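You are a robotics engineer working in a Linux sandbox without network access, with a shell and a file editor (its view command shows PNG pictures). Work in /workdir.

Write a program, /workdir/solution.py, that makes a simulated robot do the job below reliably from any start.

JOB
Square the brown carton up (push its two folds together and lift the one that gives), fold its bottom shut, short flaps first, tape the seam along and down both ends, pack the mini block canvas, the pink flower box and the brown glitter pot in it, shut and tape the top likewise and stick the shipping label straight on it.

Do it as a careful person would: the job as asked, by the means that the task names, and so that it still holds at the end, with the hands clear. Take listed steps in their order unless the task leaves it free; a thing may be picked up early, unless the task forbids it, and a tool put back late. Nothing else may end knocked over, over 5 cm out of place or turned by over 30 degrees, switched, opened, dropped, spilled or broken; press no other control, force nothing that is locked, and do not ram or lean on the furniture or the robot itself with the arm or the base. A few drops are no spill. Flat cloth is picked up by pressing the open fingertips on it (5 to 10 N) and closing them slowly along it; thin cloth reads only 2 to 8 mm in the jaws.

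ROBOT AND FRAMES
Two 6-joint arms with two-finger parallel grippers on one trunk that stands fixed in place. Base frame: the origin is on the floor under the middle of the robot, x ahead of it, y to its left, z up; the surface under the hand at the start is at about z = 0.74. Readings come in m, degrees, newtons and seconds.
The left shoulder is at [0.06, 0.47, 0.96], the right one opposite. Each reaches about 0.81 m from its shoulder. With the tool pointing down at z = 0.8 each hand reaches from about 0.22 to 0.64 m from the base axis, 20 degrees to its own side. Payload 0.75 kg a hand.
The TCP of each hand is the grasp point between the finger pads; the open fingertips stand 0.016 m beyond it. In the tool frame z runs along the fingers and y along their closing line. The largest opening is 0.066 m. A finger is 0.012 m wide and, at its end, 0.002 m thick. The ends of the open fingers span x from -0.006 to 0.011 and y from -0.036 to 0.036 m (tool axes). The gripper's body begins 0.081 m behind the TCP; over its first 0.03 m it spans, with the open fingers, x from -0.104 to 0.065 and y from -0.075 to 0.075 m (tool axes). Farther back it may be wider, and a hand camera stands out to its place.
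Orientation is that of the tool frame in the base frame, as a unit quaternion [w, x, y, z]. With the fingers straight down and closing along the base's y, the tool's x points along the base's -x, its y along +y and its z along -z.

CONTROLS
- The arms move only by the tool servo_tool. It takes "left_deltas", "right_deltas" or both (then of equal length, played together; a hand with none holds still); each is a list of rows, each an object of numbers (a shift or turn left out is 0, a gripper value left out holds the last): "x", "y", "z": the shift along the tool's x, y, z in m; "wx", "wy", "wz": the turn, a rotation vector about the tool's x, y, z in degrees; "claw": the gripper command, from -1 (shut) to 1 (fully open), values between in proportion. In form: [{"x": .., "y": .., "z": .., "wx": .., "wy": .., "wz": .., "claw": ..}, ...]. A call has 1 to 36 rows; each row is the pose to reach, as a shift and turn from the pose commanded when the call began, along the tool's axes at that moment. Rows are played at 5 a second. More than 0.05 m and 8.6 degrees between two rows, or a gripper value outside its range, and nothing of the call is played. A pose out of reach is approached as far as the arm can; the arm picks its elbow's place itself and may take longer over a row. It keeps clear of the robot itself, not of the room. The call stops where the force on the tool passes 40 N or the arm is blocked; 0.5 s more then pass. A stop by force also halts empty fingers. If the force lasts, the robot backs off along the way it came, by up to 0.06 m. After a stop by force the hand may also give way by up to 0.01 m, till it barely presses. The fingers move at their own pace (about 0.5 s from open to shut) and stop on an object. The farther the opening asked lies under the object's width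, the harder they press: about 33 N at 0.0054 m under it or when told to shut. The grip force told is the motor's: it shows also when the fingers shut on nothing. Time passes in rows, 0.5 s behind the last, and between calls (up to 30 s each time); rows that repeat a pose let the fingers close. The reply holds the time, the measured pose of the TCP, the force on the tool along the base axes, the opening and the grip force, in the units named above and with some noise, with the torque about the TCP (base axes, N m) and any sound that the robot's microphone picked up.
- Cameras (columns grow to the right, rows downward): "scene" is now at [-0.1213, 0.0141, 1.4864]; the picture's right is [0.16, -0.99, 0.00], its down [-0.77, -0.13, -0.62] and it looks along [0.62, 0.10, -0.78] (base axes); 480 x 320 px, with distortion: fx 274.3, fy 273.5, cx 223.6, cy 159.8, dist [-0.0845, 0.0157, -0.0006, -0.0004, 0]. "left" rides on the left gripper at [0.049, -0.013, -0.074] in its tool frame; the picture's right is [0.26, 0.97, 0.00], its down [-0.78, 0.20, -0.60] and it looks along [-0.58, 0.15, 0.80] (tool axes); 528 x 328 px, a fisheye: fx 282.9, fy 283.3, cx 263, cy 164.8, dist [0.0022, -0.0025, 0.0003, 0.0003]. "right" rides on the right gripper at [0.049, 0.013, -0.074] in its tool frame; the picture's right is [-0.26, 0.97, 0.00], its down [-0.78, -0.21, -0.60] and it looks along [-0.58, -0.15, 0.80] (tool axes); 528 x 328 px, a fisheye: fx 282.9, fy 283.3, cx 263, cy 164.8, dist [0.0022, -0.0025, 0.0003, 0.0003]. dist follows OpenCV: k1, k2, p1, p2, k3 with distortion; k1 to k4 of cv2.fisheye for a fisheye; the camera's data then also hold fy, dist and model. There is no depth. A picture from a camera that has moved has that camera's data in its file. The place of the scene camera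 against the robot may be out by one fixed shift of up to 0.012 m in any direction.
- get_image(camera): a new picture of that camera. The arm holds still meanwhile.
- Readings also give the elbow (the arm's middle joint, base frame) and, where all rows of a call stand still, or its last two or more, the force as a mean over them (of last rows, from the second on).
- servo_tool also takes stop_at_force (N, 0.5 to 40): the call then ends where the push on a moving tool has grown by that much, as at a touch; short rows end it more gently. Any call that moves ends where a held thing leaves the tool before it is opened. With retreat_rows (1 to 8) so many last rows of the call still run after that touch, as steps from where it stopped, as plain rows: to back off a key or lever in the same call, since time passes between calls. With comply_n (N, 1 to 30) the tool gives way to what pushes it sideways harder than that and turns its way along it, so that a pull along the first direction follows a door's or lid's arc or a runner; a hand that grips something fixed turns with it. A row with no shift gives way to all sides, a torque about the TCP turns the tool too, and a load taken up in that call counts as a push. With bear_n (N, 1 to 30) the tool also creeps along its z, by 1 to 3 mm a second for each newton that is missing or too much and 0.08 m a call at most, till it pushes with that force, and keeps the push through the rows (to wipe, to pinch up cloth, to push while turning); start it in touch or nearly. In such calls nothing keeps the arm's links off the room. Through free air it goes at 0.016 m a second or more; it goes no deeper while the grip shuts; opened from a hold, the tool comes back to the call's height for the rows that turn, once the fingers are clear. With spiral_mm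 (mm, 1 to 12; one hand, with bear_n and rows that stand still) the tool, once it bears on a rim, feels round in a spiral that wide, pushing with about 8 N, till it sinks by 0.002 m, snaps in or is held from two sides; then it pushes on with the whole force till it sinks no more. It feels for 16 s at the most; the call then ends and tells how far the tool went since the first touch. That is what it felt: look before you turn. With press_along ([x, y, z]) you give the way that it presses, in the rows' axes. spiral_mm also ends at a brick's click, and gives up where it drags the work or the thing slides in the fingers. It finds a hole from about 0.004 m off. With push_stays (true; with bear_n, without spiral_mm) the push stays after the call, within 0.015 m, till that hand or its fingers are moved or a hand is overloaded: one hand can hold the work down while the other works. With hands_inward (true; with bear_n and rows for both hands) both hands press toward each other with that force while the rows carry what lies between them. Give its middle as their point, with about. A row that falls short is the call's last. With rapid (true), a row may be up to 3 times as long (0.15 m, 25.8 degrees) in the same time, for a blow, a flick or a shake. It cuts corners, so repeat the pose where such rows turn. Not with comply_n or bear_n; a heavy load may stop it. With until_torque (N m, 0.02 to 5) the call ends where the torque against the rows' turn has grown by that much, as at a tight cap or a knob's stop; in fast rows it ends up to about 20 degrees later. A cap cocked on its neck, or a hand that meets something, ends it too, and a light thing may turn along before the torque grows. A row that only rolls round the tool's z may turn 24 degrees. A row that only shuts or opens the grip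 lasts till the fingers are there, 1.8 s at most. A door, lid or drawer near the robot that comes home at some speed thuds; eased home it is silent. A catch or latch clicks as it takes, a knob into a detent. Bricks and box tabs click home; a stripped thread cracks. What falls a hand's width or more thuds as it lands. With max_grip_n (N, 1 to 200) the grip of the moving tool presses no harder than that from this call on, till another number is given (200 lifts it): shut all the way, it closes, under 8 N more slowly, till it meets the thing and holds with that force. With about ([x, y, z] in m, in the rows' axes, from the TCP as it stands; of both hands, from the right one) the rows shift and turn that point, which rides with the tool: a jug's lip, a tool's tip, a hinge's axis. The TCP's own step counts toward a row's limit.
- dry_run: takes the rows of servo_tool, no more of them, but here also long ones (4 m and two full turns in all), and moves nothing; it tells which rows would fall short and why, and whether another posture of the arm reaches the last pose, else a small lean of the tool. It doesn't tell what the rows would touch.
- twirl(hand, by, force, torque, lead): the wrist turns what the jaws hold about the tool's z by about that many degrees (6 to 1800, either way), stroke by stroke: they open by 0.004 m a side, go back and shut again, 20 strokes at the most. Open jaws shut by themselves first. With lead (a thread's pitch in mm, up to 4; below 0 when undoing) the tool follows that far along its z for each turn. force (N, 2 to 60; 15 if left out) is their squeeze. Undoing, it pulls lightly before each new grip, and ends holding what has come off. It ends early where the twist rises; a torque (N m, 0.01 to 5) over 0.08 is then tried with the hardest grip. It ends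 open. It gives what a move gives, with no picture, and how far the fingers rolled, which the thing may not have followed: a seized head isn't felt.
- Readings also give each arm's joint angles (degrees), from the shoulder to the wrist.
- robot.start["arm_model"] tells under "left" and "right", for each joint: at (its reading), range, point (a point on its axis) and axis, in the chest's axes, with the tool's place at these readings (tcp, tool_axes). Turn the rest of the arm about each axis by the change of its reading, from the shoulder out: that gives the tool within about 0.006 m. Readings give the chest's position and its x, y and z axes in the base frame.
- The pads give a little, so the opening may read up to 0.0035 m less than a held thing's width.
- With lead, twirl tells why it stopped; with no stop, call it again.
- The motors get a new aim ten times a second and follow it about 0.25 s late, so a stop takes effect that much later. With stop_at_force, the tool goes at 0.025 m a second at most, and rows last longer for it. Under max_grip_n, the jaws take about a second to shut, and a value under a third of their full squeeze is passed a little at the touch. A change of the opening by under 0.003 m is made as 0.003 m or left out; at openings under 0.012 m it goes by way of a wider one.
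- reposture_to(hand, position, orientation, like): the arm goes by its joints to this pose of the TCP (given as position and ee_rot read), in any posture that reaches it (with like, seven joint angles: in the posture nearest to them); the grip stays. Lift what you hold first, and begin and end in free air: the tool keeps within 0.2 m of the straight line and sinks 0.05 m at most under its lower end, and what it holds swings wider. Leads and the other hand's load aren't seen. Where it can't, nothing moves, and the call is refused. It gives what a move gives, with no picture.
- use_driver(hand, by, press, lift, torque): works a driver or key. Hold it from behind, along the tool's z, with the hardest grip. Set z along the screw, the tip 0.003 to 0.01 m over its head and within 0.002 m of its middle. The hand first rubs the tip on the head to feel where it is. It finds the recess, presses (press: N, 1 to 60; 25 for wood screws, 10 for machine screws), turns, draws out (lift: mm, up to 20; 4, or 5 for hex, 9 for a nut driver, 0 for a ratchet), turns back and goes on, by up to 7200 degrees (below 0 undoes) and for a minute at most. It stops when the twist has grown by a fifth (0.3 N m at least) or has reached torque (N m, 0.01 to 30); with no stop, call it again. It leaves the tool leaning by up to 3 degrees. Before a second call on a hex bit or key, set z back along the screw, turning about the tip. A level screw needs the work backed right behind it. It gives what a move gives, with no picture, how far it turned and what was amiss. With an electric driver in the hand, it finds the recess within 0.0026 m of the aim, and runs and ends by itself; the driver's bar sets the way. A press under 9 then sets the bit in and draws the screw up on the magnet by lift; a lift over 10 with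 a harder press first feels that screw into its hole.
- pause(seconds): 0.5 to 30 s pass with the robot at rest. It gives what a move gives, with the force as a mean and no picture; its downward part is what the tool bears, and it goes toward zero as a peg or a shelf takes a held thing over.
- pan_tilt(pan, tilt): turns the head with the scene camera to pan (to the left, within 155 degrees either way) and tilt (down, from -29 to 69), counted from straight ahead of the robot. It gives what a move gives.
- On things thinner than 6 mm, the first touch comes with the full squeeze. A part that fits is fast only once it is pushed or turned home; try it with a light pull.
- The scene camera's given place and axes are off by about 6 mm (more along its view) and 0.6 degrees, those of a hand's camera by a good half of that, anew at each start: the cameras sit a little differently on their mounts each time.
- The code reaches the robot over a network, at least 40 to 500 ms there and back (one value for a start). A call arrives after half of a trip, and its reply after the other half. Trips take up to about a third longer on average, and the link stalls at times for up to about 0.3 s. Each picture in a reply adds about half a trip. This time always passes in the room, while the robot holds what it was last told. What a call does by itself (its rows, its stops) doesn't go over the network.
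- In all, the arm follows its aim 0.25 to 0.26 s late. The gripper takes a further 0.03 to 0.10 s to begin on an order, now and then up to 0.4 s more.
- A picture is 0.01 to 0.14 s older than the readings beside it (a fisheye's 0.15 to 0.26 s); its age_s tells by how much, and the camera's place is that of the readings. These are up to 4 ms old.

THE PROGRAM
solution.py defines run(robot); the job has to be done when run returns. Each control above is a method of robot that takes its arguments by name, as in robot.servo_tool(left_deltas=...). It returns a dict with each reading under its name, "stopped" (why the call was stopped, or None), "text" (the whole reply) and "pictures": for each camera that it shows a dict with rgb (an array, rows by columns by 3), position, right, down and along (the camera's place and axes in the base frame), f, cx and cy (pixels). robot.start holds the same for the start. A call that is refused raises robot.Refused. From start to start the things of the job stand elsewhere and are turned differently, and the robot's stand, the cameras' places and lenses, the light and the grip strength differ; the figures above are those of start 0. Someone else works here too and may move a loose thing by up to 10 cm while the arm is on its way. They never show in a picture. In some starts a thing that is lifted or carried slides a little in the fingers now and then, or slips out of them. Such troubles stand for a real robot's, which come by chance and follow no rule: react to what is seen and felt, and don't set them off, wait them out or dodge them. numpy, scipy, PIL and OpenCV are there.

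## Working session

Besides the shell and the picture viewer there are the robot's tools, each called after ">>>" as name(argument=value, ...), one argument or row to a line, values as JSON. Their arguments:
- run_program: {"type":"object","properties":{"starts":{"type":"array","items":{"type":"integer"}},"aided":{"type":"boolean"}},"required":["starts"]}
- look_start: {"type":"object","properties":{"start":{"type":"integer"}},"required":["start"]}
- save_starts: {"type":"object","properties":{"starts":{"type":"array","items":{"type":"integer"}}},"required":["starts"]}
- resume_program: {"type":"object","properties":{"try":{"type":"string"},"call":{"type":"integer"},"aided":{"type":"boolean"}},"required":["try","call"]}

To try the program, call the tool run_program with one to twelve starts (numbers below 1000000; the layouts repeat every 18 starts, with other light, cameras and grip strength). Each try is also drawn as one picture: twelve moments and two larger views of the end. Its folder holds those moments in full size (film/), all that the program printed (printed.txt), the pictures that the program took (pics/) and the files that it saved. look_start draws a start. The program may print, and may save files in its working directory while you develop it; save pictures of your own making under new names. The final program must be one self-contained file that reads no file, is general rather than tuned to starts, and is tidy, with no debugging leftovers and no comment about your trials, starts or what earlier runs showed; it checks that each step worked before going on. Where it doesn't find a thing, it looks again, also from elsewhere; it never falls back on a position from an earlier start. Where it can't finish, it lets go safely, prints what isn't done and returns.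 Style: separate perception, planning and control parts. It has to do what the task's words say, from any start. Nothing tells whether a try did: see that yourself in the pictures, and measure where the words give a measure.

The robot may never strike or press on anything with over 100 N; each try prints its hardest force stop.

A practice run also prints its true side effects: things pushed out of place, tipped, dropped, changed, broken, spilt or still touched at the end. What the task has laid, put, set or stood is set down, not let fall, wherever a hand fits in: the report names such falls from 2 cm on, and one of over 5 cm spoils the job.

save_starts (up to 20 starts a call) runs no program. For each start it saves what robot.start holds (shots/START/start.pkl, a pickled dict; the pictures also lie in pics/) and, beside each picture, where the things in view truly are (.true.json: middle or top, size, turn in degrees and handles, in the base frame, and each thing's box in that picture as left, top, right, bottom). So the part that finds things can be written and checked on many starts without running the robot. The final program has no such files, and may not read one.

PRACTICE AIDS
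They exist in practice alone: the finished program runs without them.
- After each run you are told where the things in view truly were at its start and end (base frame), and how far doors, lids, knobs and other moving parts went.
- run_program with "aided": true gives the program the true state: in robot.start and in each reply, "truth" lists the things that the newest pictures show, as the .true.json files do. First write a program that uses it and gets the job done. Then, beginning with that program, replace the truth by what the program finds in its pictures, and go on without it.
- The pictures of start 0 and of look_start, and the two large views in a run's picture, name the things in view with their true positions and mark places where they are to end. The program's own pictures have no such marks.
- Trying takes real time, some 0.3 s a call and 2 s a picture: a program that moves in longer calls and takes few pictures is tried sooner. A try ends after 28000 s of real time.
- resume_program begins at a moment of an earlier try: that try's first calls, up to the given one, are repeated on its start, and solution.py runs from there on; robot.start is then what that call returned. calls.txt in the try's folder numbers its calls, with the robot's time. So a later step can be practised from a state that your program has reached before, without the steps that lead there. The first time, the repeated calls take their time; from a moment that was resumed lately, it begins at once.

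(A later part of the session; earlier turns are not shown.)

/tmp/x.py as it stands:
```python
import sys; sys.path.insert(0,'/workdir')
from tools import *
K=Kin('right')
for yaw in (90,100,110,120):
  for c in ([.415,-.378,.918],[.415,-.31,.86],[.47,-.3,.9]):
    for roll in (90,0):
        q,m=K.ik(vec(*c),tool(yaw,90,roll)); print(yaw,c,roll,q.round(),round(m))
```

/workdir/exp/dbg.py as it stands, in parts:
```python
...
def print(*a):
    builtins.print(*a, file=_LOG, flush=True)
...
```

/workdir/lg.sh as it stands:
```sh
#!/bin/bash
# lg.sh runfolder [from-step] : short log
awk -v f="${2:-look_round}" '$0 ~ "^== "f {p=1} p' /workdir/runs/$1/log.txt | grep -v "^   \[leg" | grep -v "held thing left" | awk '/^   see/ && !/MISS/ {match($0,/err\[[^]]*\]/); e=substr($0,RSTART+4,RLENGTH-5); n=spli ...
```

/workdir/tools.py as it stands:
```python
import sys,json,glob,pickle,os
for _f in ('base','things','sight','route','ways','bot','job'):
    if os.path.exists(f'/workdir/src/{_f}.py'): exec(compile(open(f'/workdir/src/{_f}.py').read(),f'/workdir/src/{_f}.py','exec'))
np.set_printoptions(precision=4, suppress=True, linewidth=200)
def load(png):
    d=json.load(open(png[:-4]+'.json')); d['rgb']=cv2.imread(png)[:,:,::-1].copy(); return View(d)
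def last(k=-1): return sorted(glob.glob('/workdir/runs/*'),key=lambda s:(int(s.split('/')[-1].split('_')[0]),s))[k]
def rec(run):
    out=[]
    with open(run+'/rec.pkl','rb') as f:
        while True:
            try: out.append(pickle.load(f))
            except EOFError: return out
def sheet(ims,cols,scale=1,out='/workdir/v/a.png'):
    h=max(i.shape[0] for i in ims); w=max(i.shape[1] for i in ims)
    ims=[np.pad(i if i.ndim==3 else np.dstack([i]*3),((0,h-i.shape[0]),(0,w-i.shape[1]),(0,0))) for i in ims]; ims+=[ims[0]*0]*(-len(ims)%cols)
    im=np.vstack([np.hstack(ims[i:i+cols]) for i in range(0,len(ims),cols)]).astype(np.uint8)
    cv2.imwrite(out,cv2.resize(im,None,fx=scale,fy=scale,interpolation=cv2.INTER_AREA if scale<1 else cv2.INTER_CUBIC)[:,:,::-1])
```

```bash
cd /workdir && cat src/job.py
```

```text
# ======================================================================================
# The job
# ======================================================================================

# Where each hand's camera looks at the flat carton from, and how the hand is rolled, to show the errors of all joints.
CALIBRATION_EYES = {
    "right": [((0.27, -0.40, 1.03), 60), ((0.25, -0.32, 0.98), -60), ((0.24, -0.16, 0.99), 60), ((0.48, -0.21, 1.0), 30),
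              ((0.45, -0.15, 1.04), -30), ((0.33, -0.25, 1.1), 0), ((0.42, -0.45, 0.98), 0), ((0.46, -0.45, 0.93), -60)],
    "left": [((0.32, 0.15, 0.99), -60), ((0.39, 0.09, 1.06), -60), ((0.23, 0.04, 1.0), -60), ((0.24, 0.01, 1.03), 60),
             ((0.34, 0.05, 1.0), 0), ((0.51, 0.10, 0.99), 30), ((0.42, 0.10, 0.95), -30), ((0.30, 0.10, 1.12), 90)]}
MIDDLE = vec(0.48, -0.15, TABLE)


def moved(old, new):
    """By how much a thing's place has changed, with a degree counted as a millimetre."""
    return max(apart(old.p, new.p), abs(wrap(new.yaw - old.yaw)) / 1000)


class Worker:
    """Looks for things, and takes the hands along plans."""

    def __init__(self, robot):
        self.bot = Bot(robot)
        self.planner = Planner(self.bot.arms)
        self.table, self.head, self.things = {}, np.zeros(6), {}

    @property
    def carton(self):
        return self.things[CARTON]

    def note(self, name, thing):
        self.things[name] = thing
        self.planner.things[name] = thing.blocks()
        return thing

    def shot(self, camera):
        view = self.bot.picture(camera)
        return Shot(view.moved(self.head) if camera == "scene" else view.on_arm(self.bot.arms[camera]), self.table[camera])

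    def spot(self, name, shot, span=0.12, turn=24):
        """The thing if the shot shows it, else None."""
        thing, score = locate(shot, self.things[name], span, turn)
        return self.note(name, thing) if score > 0.3 else None

    def find(self, name, span=0.12, turn=24):
        """Looks for a thing with the head, then with the hands out of the way, then with the hands' cameras."""
        if self.spot(name, self.shot("scene"), span, turn):
            return self.things[name]
        self.park()
        if self.spot(name, self.shot("scene"), max(span, 0.3), 90):
            return self.things[name]
        for hand, x in itertools.product(HANDS, (0.3, 0.45)):
            pose = looking(hand, vec(x, 0.3 * SIDE[hand] - 0.1, 1.12), at_height(self.things[name].p, TABLE))
            if hand in self.table and self.planner.worth([leg(**{hand: pose})]) > 0:
                self.go(hand, [pose])
                found = self.spot(name, self.shot(hand), 0.25, 90)
                self.park(hand)
                if found:
                    return found
        raise Trouble(f"the {name} is nowhere to be seen")

    def sure(self, thing, rival):
        """How far the head's picture shows a thing rather than its rival."""
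        return favours(self.shot("scene"), thing, rival)

    def recognise(self, *cartons):
        """Looks which of these the carton is like now."""
        shot = self.shot("scene")
        self.note(CARTON, max((locate(shot, carton, 0.12, 24) for carton in cartons), key=lambda found: found[1])[0])

    def back_off(self, hand, *offsets):
        """Shifts a hand as far as it reaches."""
        with contextlib.suppress(Trouble):
            self.bot.shift(hand, *offsets, step=0.015)

    def let_go(self):
        """Takes the hands off whatever they touch, and parks them."""
        for hand in HANDS:
            if self.planner.clearance(hand, [self.bot.posture(hand)], OPEN) < 0.015:
                back = -self.bot.aim(hand).R[:, 2] * 0.03
                self.back_off(hand, back + Z * 0.005, back + Z * 0.06)
        self.park()

    def go(self, hand, poses):
        """Takes the hand round all things to the first of the poses, in a posture that suits the others too."""
        bot, planner = self.bot, self.planner
        end, gap = planner.track(hand, poses, bot.posture(hand)).joints[0], poses[0].gap
        other = planner.body(OTHER[hand], bot.posture(OTHER[hand]), OPEN)
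        for _ in range(3):
            why = bot.travel(hand, planner.route(hand, bot.posture(hand), end, OPEN if gap is None else gap, other), gap)
            if not why and np.abs(bot.readings(hand) + bot.arms[hand].offset - end).max() < 8:
                return
            bot.resync(hand)
            if not bot.now["stopped"] and planner.clearance(hand, [bot.posture(hand), end], OPEN) > 0.06:
                bot.swing_to(hand, end)
        raise Trouble(f"the {hand} hand does not get to {np.round(poses[0].p, 2)}")

    def park(self, *hands):
        for hand in hands or HANDS:
            if np.linalg.norm(self.bot.aim(hand).p - HOME[hand].p) > 0.01:
                self.go(hand, [HOME[hand]])

    def approach(self, plan):
        for hand, poses in joined(plan).items():
            self.go(hand, poses)

    def follow(self, plan, lenient=False):
        """Takes the hands through the legs of a plan; if lenient, a leg is begun anew when something escapes the fingers."""
        for ways, pace in plan:
            for _ in range(4):
                why = self.bot.move(**ways, **pace)
                if not (lenient and why and "left the tool" in why):
                    break
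            if why:
                raise Trouble(f"a hand was stopped ({why})")

    def choose(self, options, make, ignore=()):
        """The plan for the best of the options."""
        value, arguments = self.planner.best(options, make, ignore)
        if value < -0.5:
            raise Trouble("the hands have no room or no reach for it")
        return arguments

    def begin(self, name, make):
        """Brings the hands to the start of the plan make(thing), and returns the plan once the thing is still there."""
        thing = self.find(name)
        for _ in range(4):
            plan = make(thing)
            self.approach(plan)
            old, thing = thing, self.find(name)
            if moved(old, thing) < 0.012:
                return make(thing)
        raise Trouble(f"the {name} keeps moving")


class Job(Worker):
    """The steps of the job; each ends with a check that it has worked."""

    def __init__(self, robot):
        super().__init__(robot)
        self.slip = self.gun_home = None

    def look_round(self):
        """Finds the things on the table, and how the arms and the cameras are off."""
        self.bot.call("pan_tilt", pan=-10, tilt=48)
        self.planner.things["unseen"] = [Block.spanning((0.62, -1, 0), (1, 1, 1.0)), Block.spanning((0, -1, 0), (1, 1, 0.84))]
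        self.park()
        self.table["scene"] = table_colour([self.bot.picture("scene")])
        self.things = {CARTON: Flat(MIDDLE, 90), GUN: Gun.lying(MIDDLE - Y * 0.33, 0),
                       LABEL: Label(at_height(MIDDLE + Y * 0.3, Label.FED), 0), LEAFLET: Leaflet(MIDDLE + X * 0.18, 0)}
        self.things.update({name: Item(MIDDLE + Y * 0.25, 0, name) for name in ITEMS})
        self.spot(LEAFLET, self.shot("scene"), 0.22, 32)
        self.calibrate()
        shot = self.shot("scene")
        self.spot(LEAFLET, shot)
        for name in (GUN, LABEL) + ITEMS:
            if not self.spot(name, shot, 0.3, 90 if name in ITEMS else 60):
                self.find(name, 0.4, 90)
        del self.planner.things["unseen"]

    def calibrate(self):
        for _ in range(3):
            flat, views = self.find(CARTON, 0.26, 60), {hand: [] for hand in HANDS}
            for hand, eyes in CALIBRATION_EYES.items():
                for eye, roll in eyes:
                    pose = looking(hand, vec(*eye), flat.p, roll)
                    if self.planner.worth([leg(**{hand: pose})], ("unseen",)) > 0:
                        self.go(hand, [pose])
                        views[hand].append(self.bot.picture(hand))
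                self.park(hand)
                self.table[hand] = table_colour(views[hand])
            scene = Shot(self.bot.picture("scene"), self.table["scene"])
            if moved(flat, self.find(CARTON)) < 0.005:
                arms, head, fit = calibrate(flat, scene, {hand: [Shot(v, self.table[hand]) for v in views[hand]] for hand in HANDS})
                if fit > 0.55:
                    self.bot.arms.update(arms)
                    self.head = head
                    return
        raise Trouble("the cameras' pictures do not agree")

    def make_room(self):
        """Moves items that are in the way, and slides the flat carton to where both hands get at its folds."""
        for _ in range(6):
            flat = self.find(CARTON)
            by, blocking = clearing(self.planner, flat, [self.find(name, turn=90) for name in ITEMS])
            if blocking:
                name = max(blocking, key=lambda name: self.things[name].p[1])
                places = [(apart((x, y), (0.36, 0.14)), vec(x, y, TABLE), yaw) for x in (0.34, 0.38, 0.42, 0.46)
                          for y in np.arange(0.12, 0.34, 0.04) for yaw in (-20, -60)]
                self.move_item("left", name, places)
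            elif np.linalg.norm(by) > 0.012:
                goal = flat.p + by
                lean, = self.choose([(lean / 100, lean) for lean in (0, 6, 12)], lambda lean: dragging(flat, by, lean), (CARTON, "table"))
                self.follow(self.begin(CARTON, lambda flat: dragging(flat, goal - flat.p, lean))[1:])
                self.note(CARTON, self.carton._replace(p=goal))
            else:
                return
            self.park()

    def take_item(self, hand, name, how_for):
        """Grips an item; how_for(item) tells how, and that is returned."""
        for _ in range(4):
            old = self.find(name, turn=90)
            how = how_for(old)
            self.approach(picking(hand, old, *how))
            item = self.spot(name, self.shot(hand), 0.035, 12)
            if item and moved(old, item) < 0.02:
                plan = picking(hand, item, *how)
                self.follow(plan[1:])
                self.bot.grip(hand, 0.0, 7, 8)
                if abs(self.bot.gap(hand) + 0.002 - item.size[1]) < 0.007:
                    return how
                self.release(hand)
            self.park(hand)
        raise Trouble(f"the {hand} hand gets no hold of the {name}")

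    def release(self, hand, rise=0.07):
        self.bot.grip(hand, OPEN, 3)
        self.bot.shift(hand, Z * rise, step=0.02)

    def move_item(self, hand, name, places):
        goals = []

        def how_for(item):
            value, (goal, *how) = moving(self.planner, hand, item, places)
            if value < -0.5:
                raise Trouble(f"the {hand} hand has no room or no reach for the {name}")
            goals.append(goal)
            return how

        how = self.take_item(hand, name, how_for)
        for ways, pace in carrying(hand, self.things[name], goals[-1], *how):
            if self.bot.move(**ways, **pace):
                break
        else:
            self.note(name, goals[-1])
        self.release(hand)

    def square(self):
        """Squares the carton up."""
        flat = self.find(CARTON)
        options = [(abs(spot) * 3 + k / 10, spot, SQUARING_GOAL + by)
                   for spot in (0, 0.02, -0.02, 0.035, -0.035) for k, by in enumerate((ZERO, Y * 0.015, -X * 0.015))]
        how = self.choose(options, lambda *how: squaring(flat, *how), ("table", CARTON))
        plan = self.begin(CARTON, lambda flat: squaring(flat, *how))
        self.follow(plan[:1])
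        lifts = [self.feel_table(hand, plan[1].ways[hand][0]) for hand in HANDS]
        flat = self.carton
        plan = squaring(flat, *how, lifts)
        self.follow(plan[2:5])
        opening = Carton.resting(flat.at((Flat.FOLD - (LENGTH + WIDTH * cos(30)) / 2, 0, 0)), flat.yaw, "back", 30)
        if self.sure(opening, tilted(flat, 12)) < 0:
            self.follow(plan[3:4] + plan[1:2])
            raise Trouble("the right fold does not give")
        self.follow(plan[5:])
        self.note(CARTON, Carton.resting(how[1] - Y * (LENGTH / 2 + 0.015), 90, "back", 82))
        self.park()
        self.find(CARTON)

    def feel_table(self, hand, pose):
        """How much higher than reckoned the table is for a hand that should just touch it in this pose."""
        self.follow([leg(**{hand: shifted(pose, Z * 0.01)}, step=0.012, hold=2)])
        force = self.bot.now[hand + "_ft_force"][2]
        for z in np.arange(0.006, -0.012, -0.002):
            self.follow([leg(**{hand: shifted(pose, Z * z)}, hold=1)])
            if self.bot.now[hand + "_ft_force"][2] > max(force, 3) + 7:
                return self.bot.where(hand).p[2] - pose.p[2]
        raise Trouble(f"the {hand} hand does not feel the table")

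    def shift_carton(self, up):
        """Lifts the carton by its ends and sets it down in a good place, with that side up."""
        carton = self.find(CARTON)
        options = [(cost + (pitch - 10) / 25, goal, pitch) for cost, goal in places_for(self.planner, carton, up) for pitch in (10, 13, 16)]
        goal, pitch = self.choose(options, lambda *how: hugging(carton, *how), (CARTON,))
        plan = self.begin(CARTON, lambda carton: hugging(carton, goal, pitch))
        try:
            self.follow(plan)
            self.note(CARTON, goal)
        finally:
            self.let_go()
            self.recognise(goal, carton._replace(angle=90))

    def turn_up(self, up):
        for _ in range(3):
            if self.carton.up != up:
                self.shift_carton(NEXT_UP[self.carton.up])
        if self.carton.up != up:
            raise Trouble("the carton does not turn over")

    def straighten(self, make):
        """Moves the carton to a better place if the hands do not reach all of the plan make(carton)."""
        if self.planner.worth(make(self.find(CARTON)), None) < 0.2:
            self.shift_carton(self.carton.up)

    def fold_short_flaps(self):
        self.straighten(lambda carton: folding_short(carton) + folding_long(carton))
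        self.follow(self.begin(CARTON, folding_short), lenient=True)
        self.note(CARTON, self.carton.folded("short", 75))
        self.park("left")
        for side in (-1, 1):
            plan = self.begin(CARTON, lambda carton: creasing(carton, side))
            self.follow(plan[1:-1], lenient=True)
            pinched = self.bot.now["right_finger_force"] > 1
            self.follow(plan[-1:], lenient=True)
            if not pinched:
                raise Trouble("a short flap is not folded in")
        self.note(CARTON, self.carton.folded("short", 95))

    def fold_long_flaps(self):
        self.follow(self.begin(CARTON, folding_long)[1:], lenient=True)
        self.note(CARTON, self.carton.folded("long", 48))
        self.park()
        carton = self.find(CARTON)
        if self.sure(carton, carton.folded("long", 0)) < 0:
            self.note(CARTON, carton.folded("long", 0))
            raise Trouble("the long flaps are not folded in")

    def hold_shut(self):
        self.follow(self.begin(CARTON, pressing_shut))
        if self.bot.where("left").p[2] - self.bot.aim("left").p[2] > 0.01:
            raise Trouble("the long flaps do not go down")
        self.note(CARTON, self.carton.folded("long", 90))

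    def carry_gun(self, slip):
        """Takes note of how the gun has slipped in the right hand, or with None that it has left it."""
        self.slip = slip
        if slip is None:
            self.bot.bear("right")
            self.planner.load["right"] = np.zeros((0, 3))
        else:
            held = Gun.held(*slip)
            self.bot.bear("right", Gun.WEIGHT, held.at(Gun.CENTRE), held.at(Gun.ROLLER))
            self.planner.load["right"] = np.vstack([block.points(0.03) for block in held.blocks()])
            self.planner.things.pop(GUN, None)

    def look_at_gun(self):
        """Looks how the gun lies in the hand, and tells whether it can be worked with."""
        self.carry_gun(gun_slip(self.shot("scene"), self.bot.where("right"), self.slip))
        return self.slip[1] < 8

    def take_gun(self):
        for _ in range(5):
            old = self.find(GUN, turn=60)
            self.approach(taking_gun(old))
            gun = self.spot(GUN, self.shot("right"), 0.035, 12)
            if gun and moved(old, gun) < 0.02:
                self.gun_home = self.gun_home or gun
                self.follow(taking_gun(gun)[1:])
                self.bot.grip("right", 0.0, 4)
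                self.carry_gun(np.zeros(3))
                if not self.bot.shift("right", Z * 0.035, step=0.012, hold=1) and self.look_at_gun() and self.slip[0] < 0.008:
                    return
                self.lay_gun(gun)
            self.park("right")
        raise Trouble("the right hand gets no hold of the tape gun")

    def lay_gun(self, place):
        if self.bot.gap("right") > 0.01:
            self.approach(laying_down(place, *self.slip))
            self.look_at_gun()
            plan = laying_down(place, *self.slip)
            self.follow(plan[:2])
            self.carry_gun(None)
            self.follow(plan[2:], lenient=True)
            self.note(GUN, place)
        self.carry_gun(None)
        self.note(GUN, self.things[GUN])
        self.bot.grip("right", 0.053, 3)
        self.back_off("right", Z * 0.1)

    def put_gun_back(self):
        """Lays the gun where it lay; while the carton has yet to be turned over, no nearer to it than leaves room for that."""
        aside = np.clip(self.gun_home.p[1] + 0.5, 0, 0.08) if self.carton.up == "bottom" else 0.0
        place = self.gun_home.nudged((0, -aside, 0))
        for _ in range(3):
            if self.slip is not None:
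                self.lay_gun(place)
            self.park("right")
            gun = self.find(GUN, turn=60)
            if apart(gun.p, place.p) < 0.03 and abs(wrap(gun.yaw - place.yaw)) < 18:
                return
            self.take_gun()
        raise Trouble("the tape gun is not back in its place")

    def roll(self, places, step=0.006):
        """Takes the gun's roller through places; returns what was heard meanwhile."""
        self.bot.listen()
        self.follow([leg(right=[rolling(self.carton, Gun.held(*self.slip), *place) for place in places], step=step, turn=4, hold=2)])
        return self.bot.listen()

    def lay_tape(self):
        """Rolls tape up the right end, along the seam and down the left end, while the left hand holds the carton."""
        self.find(CARTON, 0.04, 8)
        self.approach(taping(self.carton, Gun.held(*self.slip)))
        self.roll(TAPE_WAY["come"], 0.015)
        if not self.look_at_gun():
            raise Trouble("the tape gun has slipped in the hand")
        self.roll(TAPE_WAY["touch"])
        self.roll(TAPE_WAY["climb"])
        self.bot.shift("left", Z * 0.03, step=0.01)
        self.follow([leg(left=holding_corner(self.carton, 0.03))])
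        self.roll(TAPE_WAY["cross"])
        self.look_at_gun()
        self.follow([leg(left=[holding_corner(self.carton, 0), holding_corner(self.carton, 0, 14 if self.carton.up == "top" else 10)], step=0.008, hold=2)])
        self.roll(TAPE_WAY["round"])
        cutting = [TAPE_WAY["descend"]] + [[(ROLLED, TAIL, tilt, -4.5)] for tilt in range(36, 61, 6)]
        if not any("snap" in self.roll(places) for places in cutting):
            raise Trouble("the tape is not cut")
        self.roll(TAPE_WAY["leave"], 0.015)
        self.back_off("left", Z * 0.025 + self.carton.along * 0.02)
        self.park("left")

    def is_taped(self):
        """Whether the flaps stay shut, and tape shows all along the seam and on both ends."""
        carton, across = self.find(CARTON), np.cross(self.carton.along, Z)
        shot = self.shot("scene")
        found = [taped(shot, np.array([carton.at(s, 0, LID) for s in np.linspace(-0.1, 0.1, 11)]), across)]
        for hand in HANDS:
            options = [(abs(far - 0.14) + abs(high - 0.06), far, high) for far in (0.14, 0.11, 0.17) for high in (0.06, 0.1, 0.14)]
            self.approach(at_tails(carton, hand, *self.choose(options, lambda *how: at_tails(carton, hand, *how))))
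            tail = np.array([carton.at(SIDE[hand] * END, 0, LID - z) for z in np.arange(0.012, 0.08, 0.006)])
            found.append(taped(self.shot(hand), tail, across))
            self.park(hand)
        self.found = found
        return found[0].min() > 0.2 and min(found[1][:5].min(), found[2][:5].min()) > 0.2

    def tape(self):
        self.straighten(sealing)
        self.hold_shut()
        self.take_gun()
        self.lay_tape()
        self.put_gun_back()
        if not self.is_taped():
            raise Trouble("the tape is not all on")

    def pack(self, name):
        self.move_item("left", name, relays(self.planner, self.things[name]))
        self.park("left")
        carton = self.find(CARTON)
        self.take_item("right", name, lambda item: (15 - item.yaw if item.round else 180 * round((15 - item.yaw) / 180), STOWING_LEAN))
        self.planner.things.pop(name)
        plan, start = stowing(carton, self.things[name]), self.bot.aim("right")
        self.follow([leg(right=shifted(start, Z * 0.04), step=0.012),
                     leg(right=start._replace(p=at_height(start.p, plan[0].ways["right"][0].p[2])))] + plan[:-1])
        self.bot.grip("right", OPEN, 4)
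        self.follow(plan[-1:])
        self.shot("right")
        self.park("right")

    def label(self):
        plan = self.begin(LABEL, taking_label)
        self.follow(plan[1:3])
        self.bot.grip("left", 0.0, 4)
        self.follow(plan[3:])
        self.shot("left"), self.shot("scene")
        self.follow(self.begin(CARTON, labelling), lenient=True)
        self.park()
        self.shot("scene")


def run(robot):
    job = Job(robot)
```

```bash
cd /workdir && cat dev/dbg.py dev/x.py; ./lg.sh 079_start0 | head -60
```

```text
import pickle, builtins, time, traceback, base64, zlib
np.set_printoptions(precision=3, suppress=True, linewidth=220)
_LOG = open("log.txt", "w")
def log(*a):
    builtins.print(*a, file=_LOG, flush=True)
class Rec:
    """wraps the robot, records all replies"""
    def __init__(self, robot):
        self.r = robot; self.start = robot.start; self.Refused = robot.Refused
        self.f = open("rec.pkl", "wb"); self.n = 0; self.T = {t['name']: t for t in robot.start.get('truth') or []}; self.last={}
        pickle.dump(("start", {}, robot.start), self.f)
    def __getattr__(self, name):
        fn = getattr(self.r, name)
        def call(**k):
            out = fn(**k); self.n += 1
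            if name=='get_image': self.last={t['name']: t for t in out.get('truth') or []}
            self.T.update({t['name']: t for t in out.get('truth') or []})
            o = dict(out)
            if name != 'get_image': o.pop('pictures', None)
            pickle.dump((name, {a: v for a, v in k.items() if 'deltas' not in a}, o), self.f); self.f.flush()
            if out.get('stopped') or 'out of reach' in out['text']: log('   !! call', self.n, 'STOP', (out.get('stopped') or 'short')[:110])
            return out
        return call
    def note(self, *a):
        pickle.dump(("note", {}, a), self.f); self.f.flush()
def st(b, tag="", hands=HANDS):
    s = f"   [{tag}] t={b.now['time']:.0f} n={b.robot.n}"
    for h in hands:
        p, R = b.where(h)[:2]; a = b.aim(h)
        s += f" | {h[0]} {p} e{np.round((p-a[0])*1000)} r{angle_between(R,a[1]):.1f} F{np.round(b.now[h+'_ft_force'])} g{b.gap(h)}"
    log(s, b.heard)
LOCAL={'':(0,-.08175,0),' back wall':(0,.08175,0),' left wall':(.11175,0,0),' right wall':(-.11175,0,0)}
PIV={}
for e,u in (('bottom',-1),('top',1)):
    PIV.update({f' front {e} flap':(0,-.08175,u*.0555),f' back {e} flap':(0,.08175,u*.0555),f' left {e} flap':(.11175,0,u*.052),f' right {e} flap':(-.11175,0,u*.052)})
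def truebox(T):
    A,B=[],[]; s=''
    for n,t in sorted(T.items()):
        k=n.replace('brown carton','')
        if k in LOCAL: A.append(LOCAL[k]); B.append(t['centre'])
        if k in PIV and 'pivot' in t: A.append(PIV[k]); B.append(t['pivot'])
        if 'now' in t and abs(t['now'])>6: s+=f" {''.join(w[0] if w!='bottom' else 'B' for w in k.split())}={t['now']:.0f}"
    if len(A)<3: return None,None,s
    A,B=np.array(A),np.array(B)
    M=Rotation.align_vectors(B-B.mean(0),A-A.mean(0))[0].as_matrix()
    return B.mean(0)-M@A.mean(0),M,s
def against(T,name,a):
    t=T.get({GUN:'red tape gun',LEAFLET:'carton leaflet'}.get(name,name)); s=''
    if isinstance(a,Carton):
        c,M,s=truebox(T)
        if c is None: return s
        yaw=bearing(M[:,0]); s=f' tilt{angle_between(rot(Z,wrap(a.yaw-yaw))@M,a.axes):.0f}'+s
    elif not t: return ''
    elif isinstance(a,Flat): c,yaw=np.array(t['centre'])+.08*heading(t['yaw']),t['yaw']+180; c[2]=TABLE
    else:
        c,yaw=np.array(t['centre']),t['yaw']+(0 if name==GUN else 90)
        if name in ITEMS: c[2]=t['foot_top_z'][0]
        if name==LEAFLET: c=at_height(c-heading(yaw)*.0965,TABLE)
    return f" err{np.round((a.p-c)*1000)} {0 if getattr(a,'round',0) else wrap(a.yaw-yaw,180):.0f}"+s
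_locate=locate
def locate(shot,thing,*a,**k):
    out=_locate(shot,thing,*a,**k); locate.last=(thing,out,shot.view.fisheye); return out
class Dev(Job):
    loud=False
    def spot(self,name,shot,*a,**k):
        out=super().spot(name,shot,*a,**k); old,(t,sc),fe=locate.last; self.bot.robot.note('spot',name,type(old).__name__,tuple(old),tuple(t),sc)
        log(f"   see n={self.bot.robot.n} {name[-6:]}{'*' if fe else ''} {t.p[:2]} {t.yaw:.0f} s{sc:.2f}"+against(self.bot.robot.last,name,t)+('' if out else ' MISS'))
        return out
    def true_held(self):
        P=self.bot.where('right'); g=self.bot.robot.last.get('red tape gun')
        if not g: return None
        c=P.R.T@(g['centre']-P.p); d=P.R.T@(np.array(g['centre'])-g['handles'][0])
        return Gun(c,tool(0,math.degrees(math.atan2(d[2],-d[0]))).T)
    def look_at_gun(self):
        ok=super().look_at_gun(); a=self.true_held()
        if a: self.bot.robot.note('held',tuple(a),tuple(self.bot.where('right'))[:2])
        log('   gun slip',np.round(self.slip*(1000,1,1)),a and f"true lean {math.degrees(math.atan2(a.R[2,0],-a.R[0,0]))-35:.0f} {np.round((a.R.T@a.p+Gun.GRIP)*1000)}"); return ok
    def sure(self,a,b):
        v=super().sure(a,b); log(f'   sure {v:.2f}',truebox(self.bot.robot.last)[2]); return v
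    def recognise(self,*c):
        super().recognise(*c); t=self.carton; log(f"   recognised n={self.bot.robot.n} {t.up} {t.p[:2]} {t.yaw:.0f}"+against(self.bot.robot.last,CARTON,t))
    def is_taped(self):
        v=super().is_taped(); log('   tape',*[np.round(f*100).astype(int) for f in self.found]); return v
    def roll(self,places,*a):
        h=super().roll(places,*a); P=self.bot.where('right'); c=self.carton; r=P.p+P.R@Gun.held(*self.slip).at(Gun.ROLLER)-c.at(0,0,LID)
        log('   roll',np.round(places[-1],3),'->',np.round(vec(r@c.along,r@np.cross(c.along,Z),r[2])*1000),np.round(self.bot.now['right_ft_force']),h.replace('heard: ',' ')); return h
    def follow(self,plan,**k):
        for i,l in enumerate(plan):
            super().follow([l],**k)
            if self.loud: st(self.bot,f'leg{i}',list(l.ways))
    def choose(self,options,make,ignore=()):
        options=list(options)
        t0=time.time(); v,a=self.planner.best(options,make,ignore); log('   choose',round(v,2),[x.p[:2].tolist()+[round(x.yaw)] if hasattr(x,'yaw') else x for x in a],f'{time.time()-t0:.0f}s')
        return super().choose([(0,*a)],make,ignore)
    def peek(self,tag='',cam='scene'):
        self.bot.picture(cam); c,M,s=truebox(self.bot.robot.last); log('   peek',tag,c,s)
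    def save(self,tag):
        d={k:v for k,v in vars(self).items() if k not in('bot','planner') and not callable(v)}
        def enc(v): return {k:enc(x) for k,x in v.items()} if isinstance(v,dict) else [enc(x) for x in v] if isinstance(v,list) else ('@',type(v).__name__,tuple(v)) if hasattr(v,'_fields') else v
        pickle.dump(dict(n=self.bot.robot.n+BASE,vars=enc(d),obst=list(self.planner.things),arms={h:np.r_[a.offset,a.shoulder-Arm(h).shoulder,a.mount] for h,a in self.bot.arms.items()}),open(f'state_{tag}.pkl','wb'))
    def restore(self,blob):
        S=pickle.loads(zlib.decompress(base64.b64decode(blob)))
        def dec(v): return {k:dec(x) for k,x in v.items()} if isinstance(v,dict) else [dec(x) for x in v] if isinstance(v,list) else globals()[v[1]](*v[2]) if isinstance(v,tuple) and v and isinstance(v[0],str) and v[0]=='@' else v
        vars(self).update(dec(S['vars'])); self.bot.arms.update({h:Arm(h,e) for h,e in S['arms'].items()})
        for n,t in self.things.items():
            if n in S['obst']: self.note(n,t)
    def steps(self,*names):
        for n in names:
            n,*arg=n.split(':'); tag=n+''.join('_'+a.split()[-1] for a in arg); tag+='2'*(tag in self.save.__func__.__dict__); self.save.__func__.__dict__[tag]=1
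            self.save(tag); log(f"== {tag} t={self.bot.now['time']:.0f} n={self.bot.robot.n}")
            try: getattr(self,n)(*arg)
            except Trouble as e: log('TROUBLE',e); print('TROUBLE',n,e); return
            except Exception: log(traceback.format_exc()); print('CRASH',n); return
        self.save('end'); log(f"== end t={self.bot.now['time']:.0f} n={self.bot.robot.n}")
BASE=0; BLOB=None
def start(robot):
    j=Dev(Rec(robot))
    if BLOB: j.restore(BLOB)
    return j
ALL=['look_round','make_room','square','turn_up:bottom','fold_short_flaps','fold_long_flaps','tape','turn_up:top']+['pack:'+n for n in ITEMS]+['fold_short_flaps','fold_long_flaps','tape','label']
def run(robot):
    j=start(robot); L=j.things[LEAFLET]
    f=j.follow
    def follow(plan,**k):
        for l in plan:
            f([l],**k)
            if len(l.ways)==2: st(j.bot,'leg'); j.peek()
    j.follow=follow
    j.steps('square')
```

```bash
cd /workdir && cut -c1-230 runs/079_start0/log.txt | head -50; ls runs/077_start6; tail -30 runs/077_start6/log.txt | cut -c1-200
```

```text
== square t=108 n=0
   see n=1 carton [ 0.431 -0.207] 94 s0.91 err[-1.  4.  0.] -1
   choose -0.02 [0, array([ 0.4 , -0.06,  0.74])] 0s
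   see n=2 carton [ 0.431 -0.207] 94 s0.91 err[-1.  4.  0.] -1
   see n=5 carton [ 0.431 -0.207] 94 s0.88 err[-1.  4.  0.] -1
   [leg] t=116 n=6 | l [0.417 0.007 0.811] e[-1.  2.  1.] r0.5 F[-8.  9.  4.] g0.0057 | r [ 0.448 -0.423  0.808] e[-1.  0.  0.] r0.3 F[-8.  0.  3.] g0.0152 
   peek  [ 0.432 -0.214  0.735]  bw=178
   [leg] t=134 n=23 | l [ 0.421 -0.005  0.756] e[3. 2. 1.] r0.6 F[-11.  12.   6.] g0.0057 | r [ 0.448 -0.414  0.758] e[ 0. -3.  2.] r0.3 F[10. -3. -5.] g0.0148 
   peek  [ 0.432 -0.214  0.735]  bw=178
   [leg] t=138 n=25 | l [ 0.423 -0.007  0.757] e[ 5. -0.  2.] r0.9 F[-4. 23.  4.] g0.003 | r [ 0.442 -0.409  0.788] e[-5. -2.  3.] r1.8 F[  8. -21.  -5.] g0.0129 
   peek  [ 0.43  -0.214  0.751]  bw=168 lw=12 rw=12
   [leg] t=140 n=27 | l [ 0.423 -0.006  0.756] e[  4.   2. -14.] r0.4 F[ 24.  -8. -21.] g0.0034 | r [ 0.441 -0.389  0.836] e[-5. -0.  5.] r1.3 F[  2. -17.   2.] g0.0137 
   peek  [ 0.429 -0.203  0.779]  bw=149 lw=31 rw=31
   sure 0.29  bw=149 lw=31 rw=31
   [leg] t=145 n=30 | l [ 0.415 -0.041  0.762] e[13.  7. -0.] r1.4 F[-4. 14.  5.] g0.0057 | r [ 0.402 -0.278  0.91 ] e[0. 2. 5.] r1.2 F[-8. -9. 13.] g0.0152 
   peek  [ 0.405 -0.17   0.83 ]  bw=76 lw=104 rw=104
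   see n=39 carton [ 0.401 -0.172] 89 s0.85 err[-0.  6. -0.] -0 tilt3 bw=98 lw=82 rw=82
== end t=162 n=39
calls.txt
film
film.png
log.txt
pics
printed.txt
rec.pkl
solution.py
state_fold_long_flaps.pkl
state_fold_long_flaps2.pkl
state_fold_short_flaps.pkl
state_fold_short_flaps2.pkl
state_look_round.pkl
state_make_room.pkl
state_pack_box.pkl
state_pack_canvas.pkl
state_pack_pot.pkl
state_square.pkl
state_tape.pkl
state_tape2.pkl
state_turn_up_bottom.pkl
state_turn_up_top.pkl
   gun slip [ 3. -0.  0.] true lean -0 [-2. -5.  1.]
   see n=401 carton [ 0.378 -0.182] 112 s0.72 err[0. 4. 2.] 1 tilt0 btf=91 bw=90 fBf=90 ftf=91 lBf=90 lw=90 rBf=90 rtf=98 rw=90
   roll [-0.15 -0.05 76.  ] -> [-153.   -1.  -50.] [-0.  1.  1.] 
   gun slip [ 5. -1.  1.] true lean -1 [4. 0. 5.]
   roll [-0.126 -0.05  76.     6.   ] -> [-116.    1.  -51.] [-4. -9. -2.]  rip
   roll [-0.05   0.012 68.     2.    -7.   ] -> [-43.  -1.   8.] [-2. -5.  4.]  rip, rip, rip rip
   roll [ 0.085  0.012 50.     2.    -6.   ] -> [95. -2.  6.] [ -1. -13.   1.]  rip, rip, rip, rip
   gun slip [ 3. -0.  1.] true lean -1 [ 5.  2. -1.]
   roll [ 0.135 -0.008 30.   ] -> [137.  -2. -11.] [ -1. -21.  -3.]  rip
   roll [ 0.126 -0.008 28.    -3.   ] -> [122.  -4. -10.] [  1.  26. -10.] 
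   roll [ 0.126 -0.008 28.    -4.   ] -> [120.  -5.  -8.] [ 1. 21. -9.] 
   roll [ 0.126 -0.008 28.    -5.   ] -> [118.  -5.  -8.] [ 0. 19. -9.] 
   roll [ 0.126 -0.008 28.    -6.   ] -> [113.  -5.  -5.] [-1.  8. -8.] 
   roll [ 0.126 -0.008 28.    -7.   ] -> [110.  -5.  -3.] [-1. -0. -9.]  rip
   roll [ 0.126 -0.018 28.    -7.    -1.   ] -> [109.  -4. -14.] [-2.  1. -0.] 
   roll [ 0.126 -0.028 28.    -7.    -1.   ] -> [109.  -3. -25.] [-2.  3.  0.] 
   roll [ 0.126 -0.038 28.    -7.    -1.   ] -> [109.  -3. -35.] [-2.  4.  1.] 
   roll [ 0.126 -0.048 28.    -7.    -1.   ] -> [108.  -4. -46.] [-2. -6. -2.] 
   roll [ 0.126 -0.055 28.    -7.    -1.   ] -> [108.  -4. -51.] [-2. -4. -1.] 
   roll [ 0.126 -0.055 34.    -7.   ] -> [105.  -3. -49.] [ 0. 25. -9.] 
   roll [ 0.126 -0.055 40.    -7.   ] -> [103.  -4. -50.] [-0. 22. -9.]  snap
   roll [-0.12  0.06 65.  ] -> [-119.   -0.   57.] [ 8.  9. -2.] 
   gun slip [ 9. -1. -1.] true lean -2 [ 4. -6.  3.]
   see n=442 pe gun [ 0.472 -0.396] -6 s0.71 err[4. 6. 0.] -0
   see n=443 carton [ 0.379 -0.183] 113 s0.84 err[0. 4. 2.] 1 tilt0 btf=91 bw=90 fBf=90 ftf=91 ltf=98 lw=90 rBf=90 rw=90
   choose 1.0 [0.14, 0.06] 0s
   choose 1.0 [0.14, 0.06] 0s
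   sure -0.26  btf=91 bw=90 ftf=91 ltf=98 lw=90 rtf=98 rw=90
   tape [67 65 65 64 62 63 62 63 61 63 65] [76 72 58 49 49 41  1 -1 26 27 27 26] [90 90 84 65 62 59 56 51 45 35 34 32]
TROUBLE the tape is not all on
```

```bash
cd /workdir && ls; ls v | head -30; ls runs/071_start0 runs/071_start0/pics | head -40; cat shots/0/pics/*scene.true.json | python3 -c "
import json,sys
d=json.load(sys.stdin)
for t in (d if isinstance(d,list) else d.get('things',d)): print({k:v for k,v in t.items() if k not in ('box',)})" | cut -c1-330
```

```text
__pycache__
an1.py
an2.py
an3.py
an4.py
an5.py
an6.py
build.sh
calib_design.py
data.py
dev
exp
fe.py
fitc.py
fitj.py
lay.py
lg.sh
mk.sh
mont.py
old
pics
r3.py
r4.py
r5.py
r6.py
reach.py
reach2.py
res.sh
runs
shots
show.sh
sim.py
solution.py
src
start0
t.sh
t_cal.py
t_cal2.py
t_cal3.py
t_cal4.py
t_cal5.py
t_dim.py
t_fing.py
t_gun.py
t_gun2.py
t_map.py
t_plan.py
t_plan2.py
t_plan3.py
t_plan4.py
t_plan5.py
t_see.py
t_see2.py
t_see3.py
tools.py
tt.py
v
a.png
all0.png
all1.png
b.png
bot_old.py
camtrue.pkl
gunviews.pkl
lay.png
s0.png
runs/071_start0:
cal.pkl
calls.txt
film
film.png
log.txt
pics
printed.txt
rec.pkl
solution.py

runs/071_start0/pics:
000_left.json
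000_left.png
000_right.json
000_right.png
000_scene.json
000_scene.png
005_scene.json
005_scene.png
007_right.json
007_right.png
010_right.json
010_right.png
014_right.json
014_right.png
019_right.json
019_right.png
024_right.json
024_right.png
028_right.json
028_right.png
030_right.json
030_right.png
033_right.json
033_right.png
037_left.json
037_left.png
039_left.json
039_left.png
{'name': 'brown carton', 'centre': [0.422, -0.118, 0.742], 'size': [0.22, 0.111, 0.004], 'yaw': -86.0, 'tilt': 0, 'foot_top_z': [0.74, 0.743]}
{'name': 'mini block canvas', 'centre': [0.333, 0.07, 0.757], 'size': [0.056, 0.08, 0.035], 'yaw': -72.0, 'tilt': 0, 'foot_top_z': [0.74, 0.775]}
{'name': 'brown carton inside', 'top': [0.373, -0.122, 0.823], 'size': [0.208, 0.148], 'yaw': -86.0}
{'name': 'pink flower box', 'centre': [0.364, 0.203, 0.757], 'size': [0.052, 0.09, 0.034], 'yaw': -141.0, 'tilt': 0, 'foot_top_z': [0.74, 0.774]}
{'name': 'brown glitter pot', 'centre': [0.497, 0.037, 0.76], 'size': [0.052, 0.052, 0.04], 'yaw': -92.0, 'tilt': 0, 'foot_top_z': [0.74, 0.78]}
{'name': 'shipping label', 'centre': [0.49, 0.184, 0.815], 'size': [0.076, 0.114, 0.0], 'yaw': -94.0, 'tilt': 0, 'foot_top_z': [0.814, 0.816]}
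{'name': 'label feeder', 'centre': [0.516, 0.182, 0.777], 'size': [0.12, 0.118, 0.075], 'yaw': -94.0, 'tilt': 0, 'foot_top_z': [0.74, 0.815]}
{'name': 'brown carton back bottom flap', 'centre': [0.339, -0.285, 0.751], 'handles': [[0.309, -0.323, 0.751]], 'moves': 'turns', 'axis': [0.08, -1.0, 0.0], 'pivot': [0.379, -0.282, 0.751], 'now': 0.0, 'shut_open': [90.0, 0.0]}
{'name': 'brown carton left bottom flap', 'centre': [0.328, -0.095, 0.748], 'handles': [[0.298, -0.123, 0.749]], 'moves': 'turns', 'axis': [0.08, -1.0, 0.03], 'pivot': [0.369, -0.092, 0.748], 'now': 0.0, 'shut_open': [90.0, 0.0]}
{'name': 'brown carton back wall', 'centre': [0.435, -0.278, 0.751], 'moves': 'turns', 'axis': [-1.0, -0.08, 0.0], 'pivot': [0.443, -0.387, 0.749], 'now': 178.0, 'shut_open': [90.0, 0.0]}
{'name': 'brown carton left wall', 'centre': [0.42, -0.088, 0.748], 'moves': 'turns', 'axis': [-1.0, -0.08, 0.0], 'pivot': [0.426, -0.168, 0.749], 'now': 2.0, 'shut_open': [90.0, 0.0]}
{'name': 'brown carton front bottom flap', 'centre': [0.326, -0.125, 0.742], 'handles': [[0.291, -0.092, 0.742]], 'moves': 'turns', 'axis': [-0.08, 1.0, 0.0], 'pivot': [0.367, -0.122, 0.742], 'now': 0.0, 'shut_open': [90.0, 0.0]}
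{'name': 'brown carton back top flap', 'centre': [0.531, -0.27, 0.751], 'handles': [[0.563, -0.268, 0.751]], 'moves': 'turns', 'axis': [-0.08, 1.0, 0.0], 'pivot': [0.49, -0.273, 0.751], 'now': 0.0, 'shut_open': [90.0, 0.0]}
{'name': 'brown carton left top flap', 'centre': [0.512, -0.081, 0.748], 'handles': [[0.544, -0.079, 0.748]], 'moves': 'turns', 'axis': [-0.08, 1.0, -0.03], 'pivot': [0.472, -0.084, 0.748], 'now': 0.0, 'shut_open': [90.0, 0.0]}
{'name': 'brown carton front top flap', 'centre': [0.518, -0.111, 0.742], 'handles': [[0.551, -0.108, 0.742]], 'moves': 'turns', 'axis': [0.08, -1.0, 0.0], 'pivot': [0.478, -0.114, 0.742], 'now': 0.0, 'shut_open': [90.0, 0.0]}
{'name': 'carton leaflet', 'centre': [0.728, -0.132, 0.873], 'size': [0.42, 0.193, 0.265], 'yaw': -94.0, 'tilt': 0, 'foot_top_z': [0.74, 1.005]}
```

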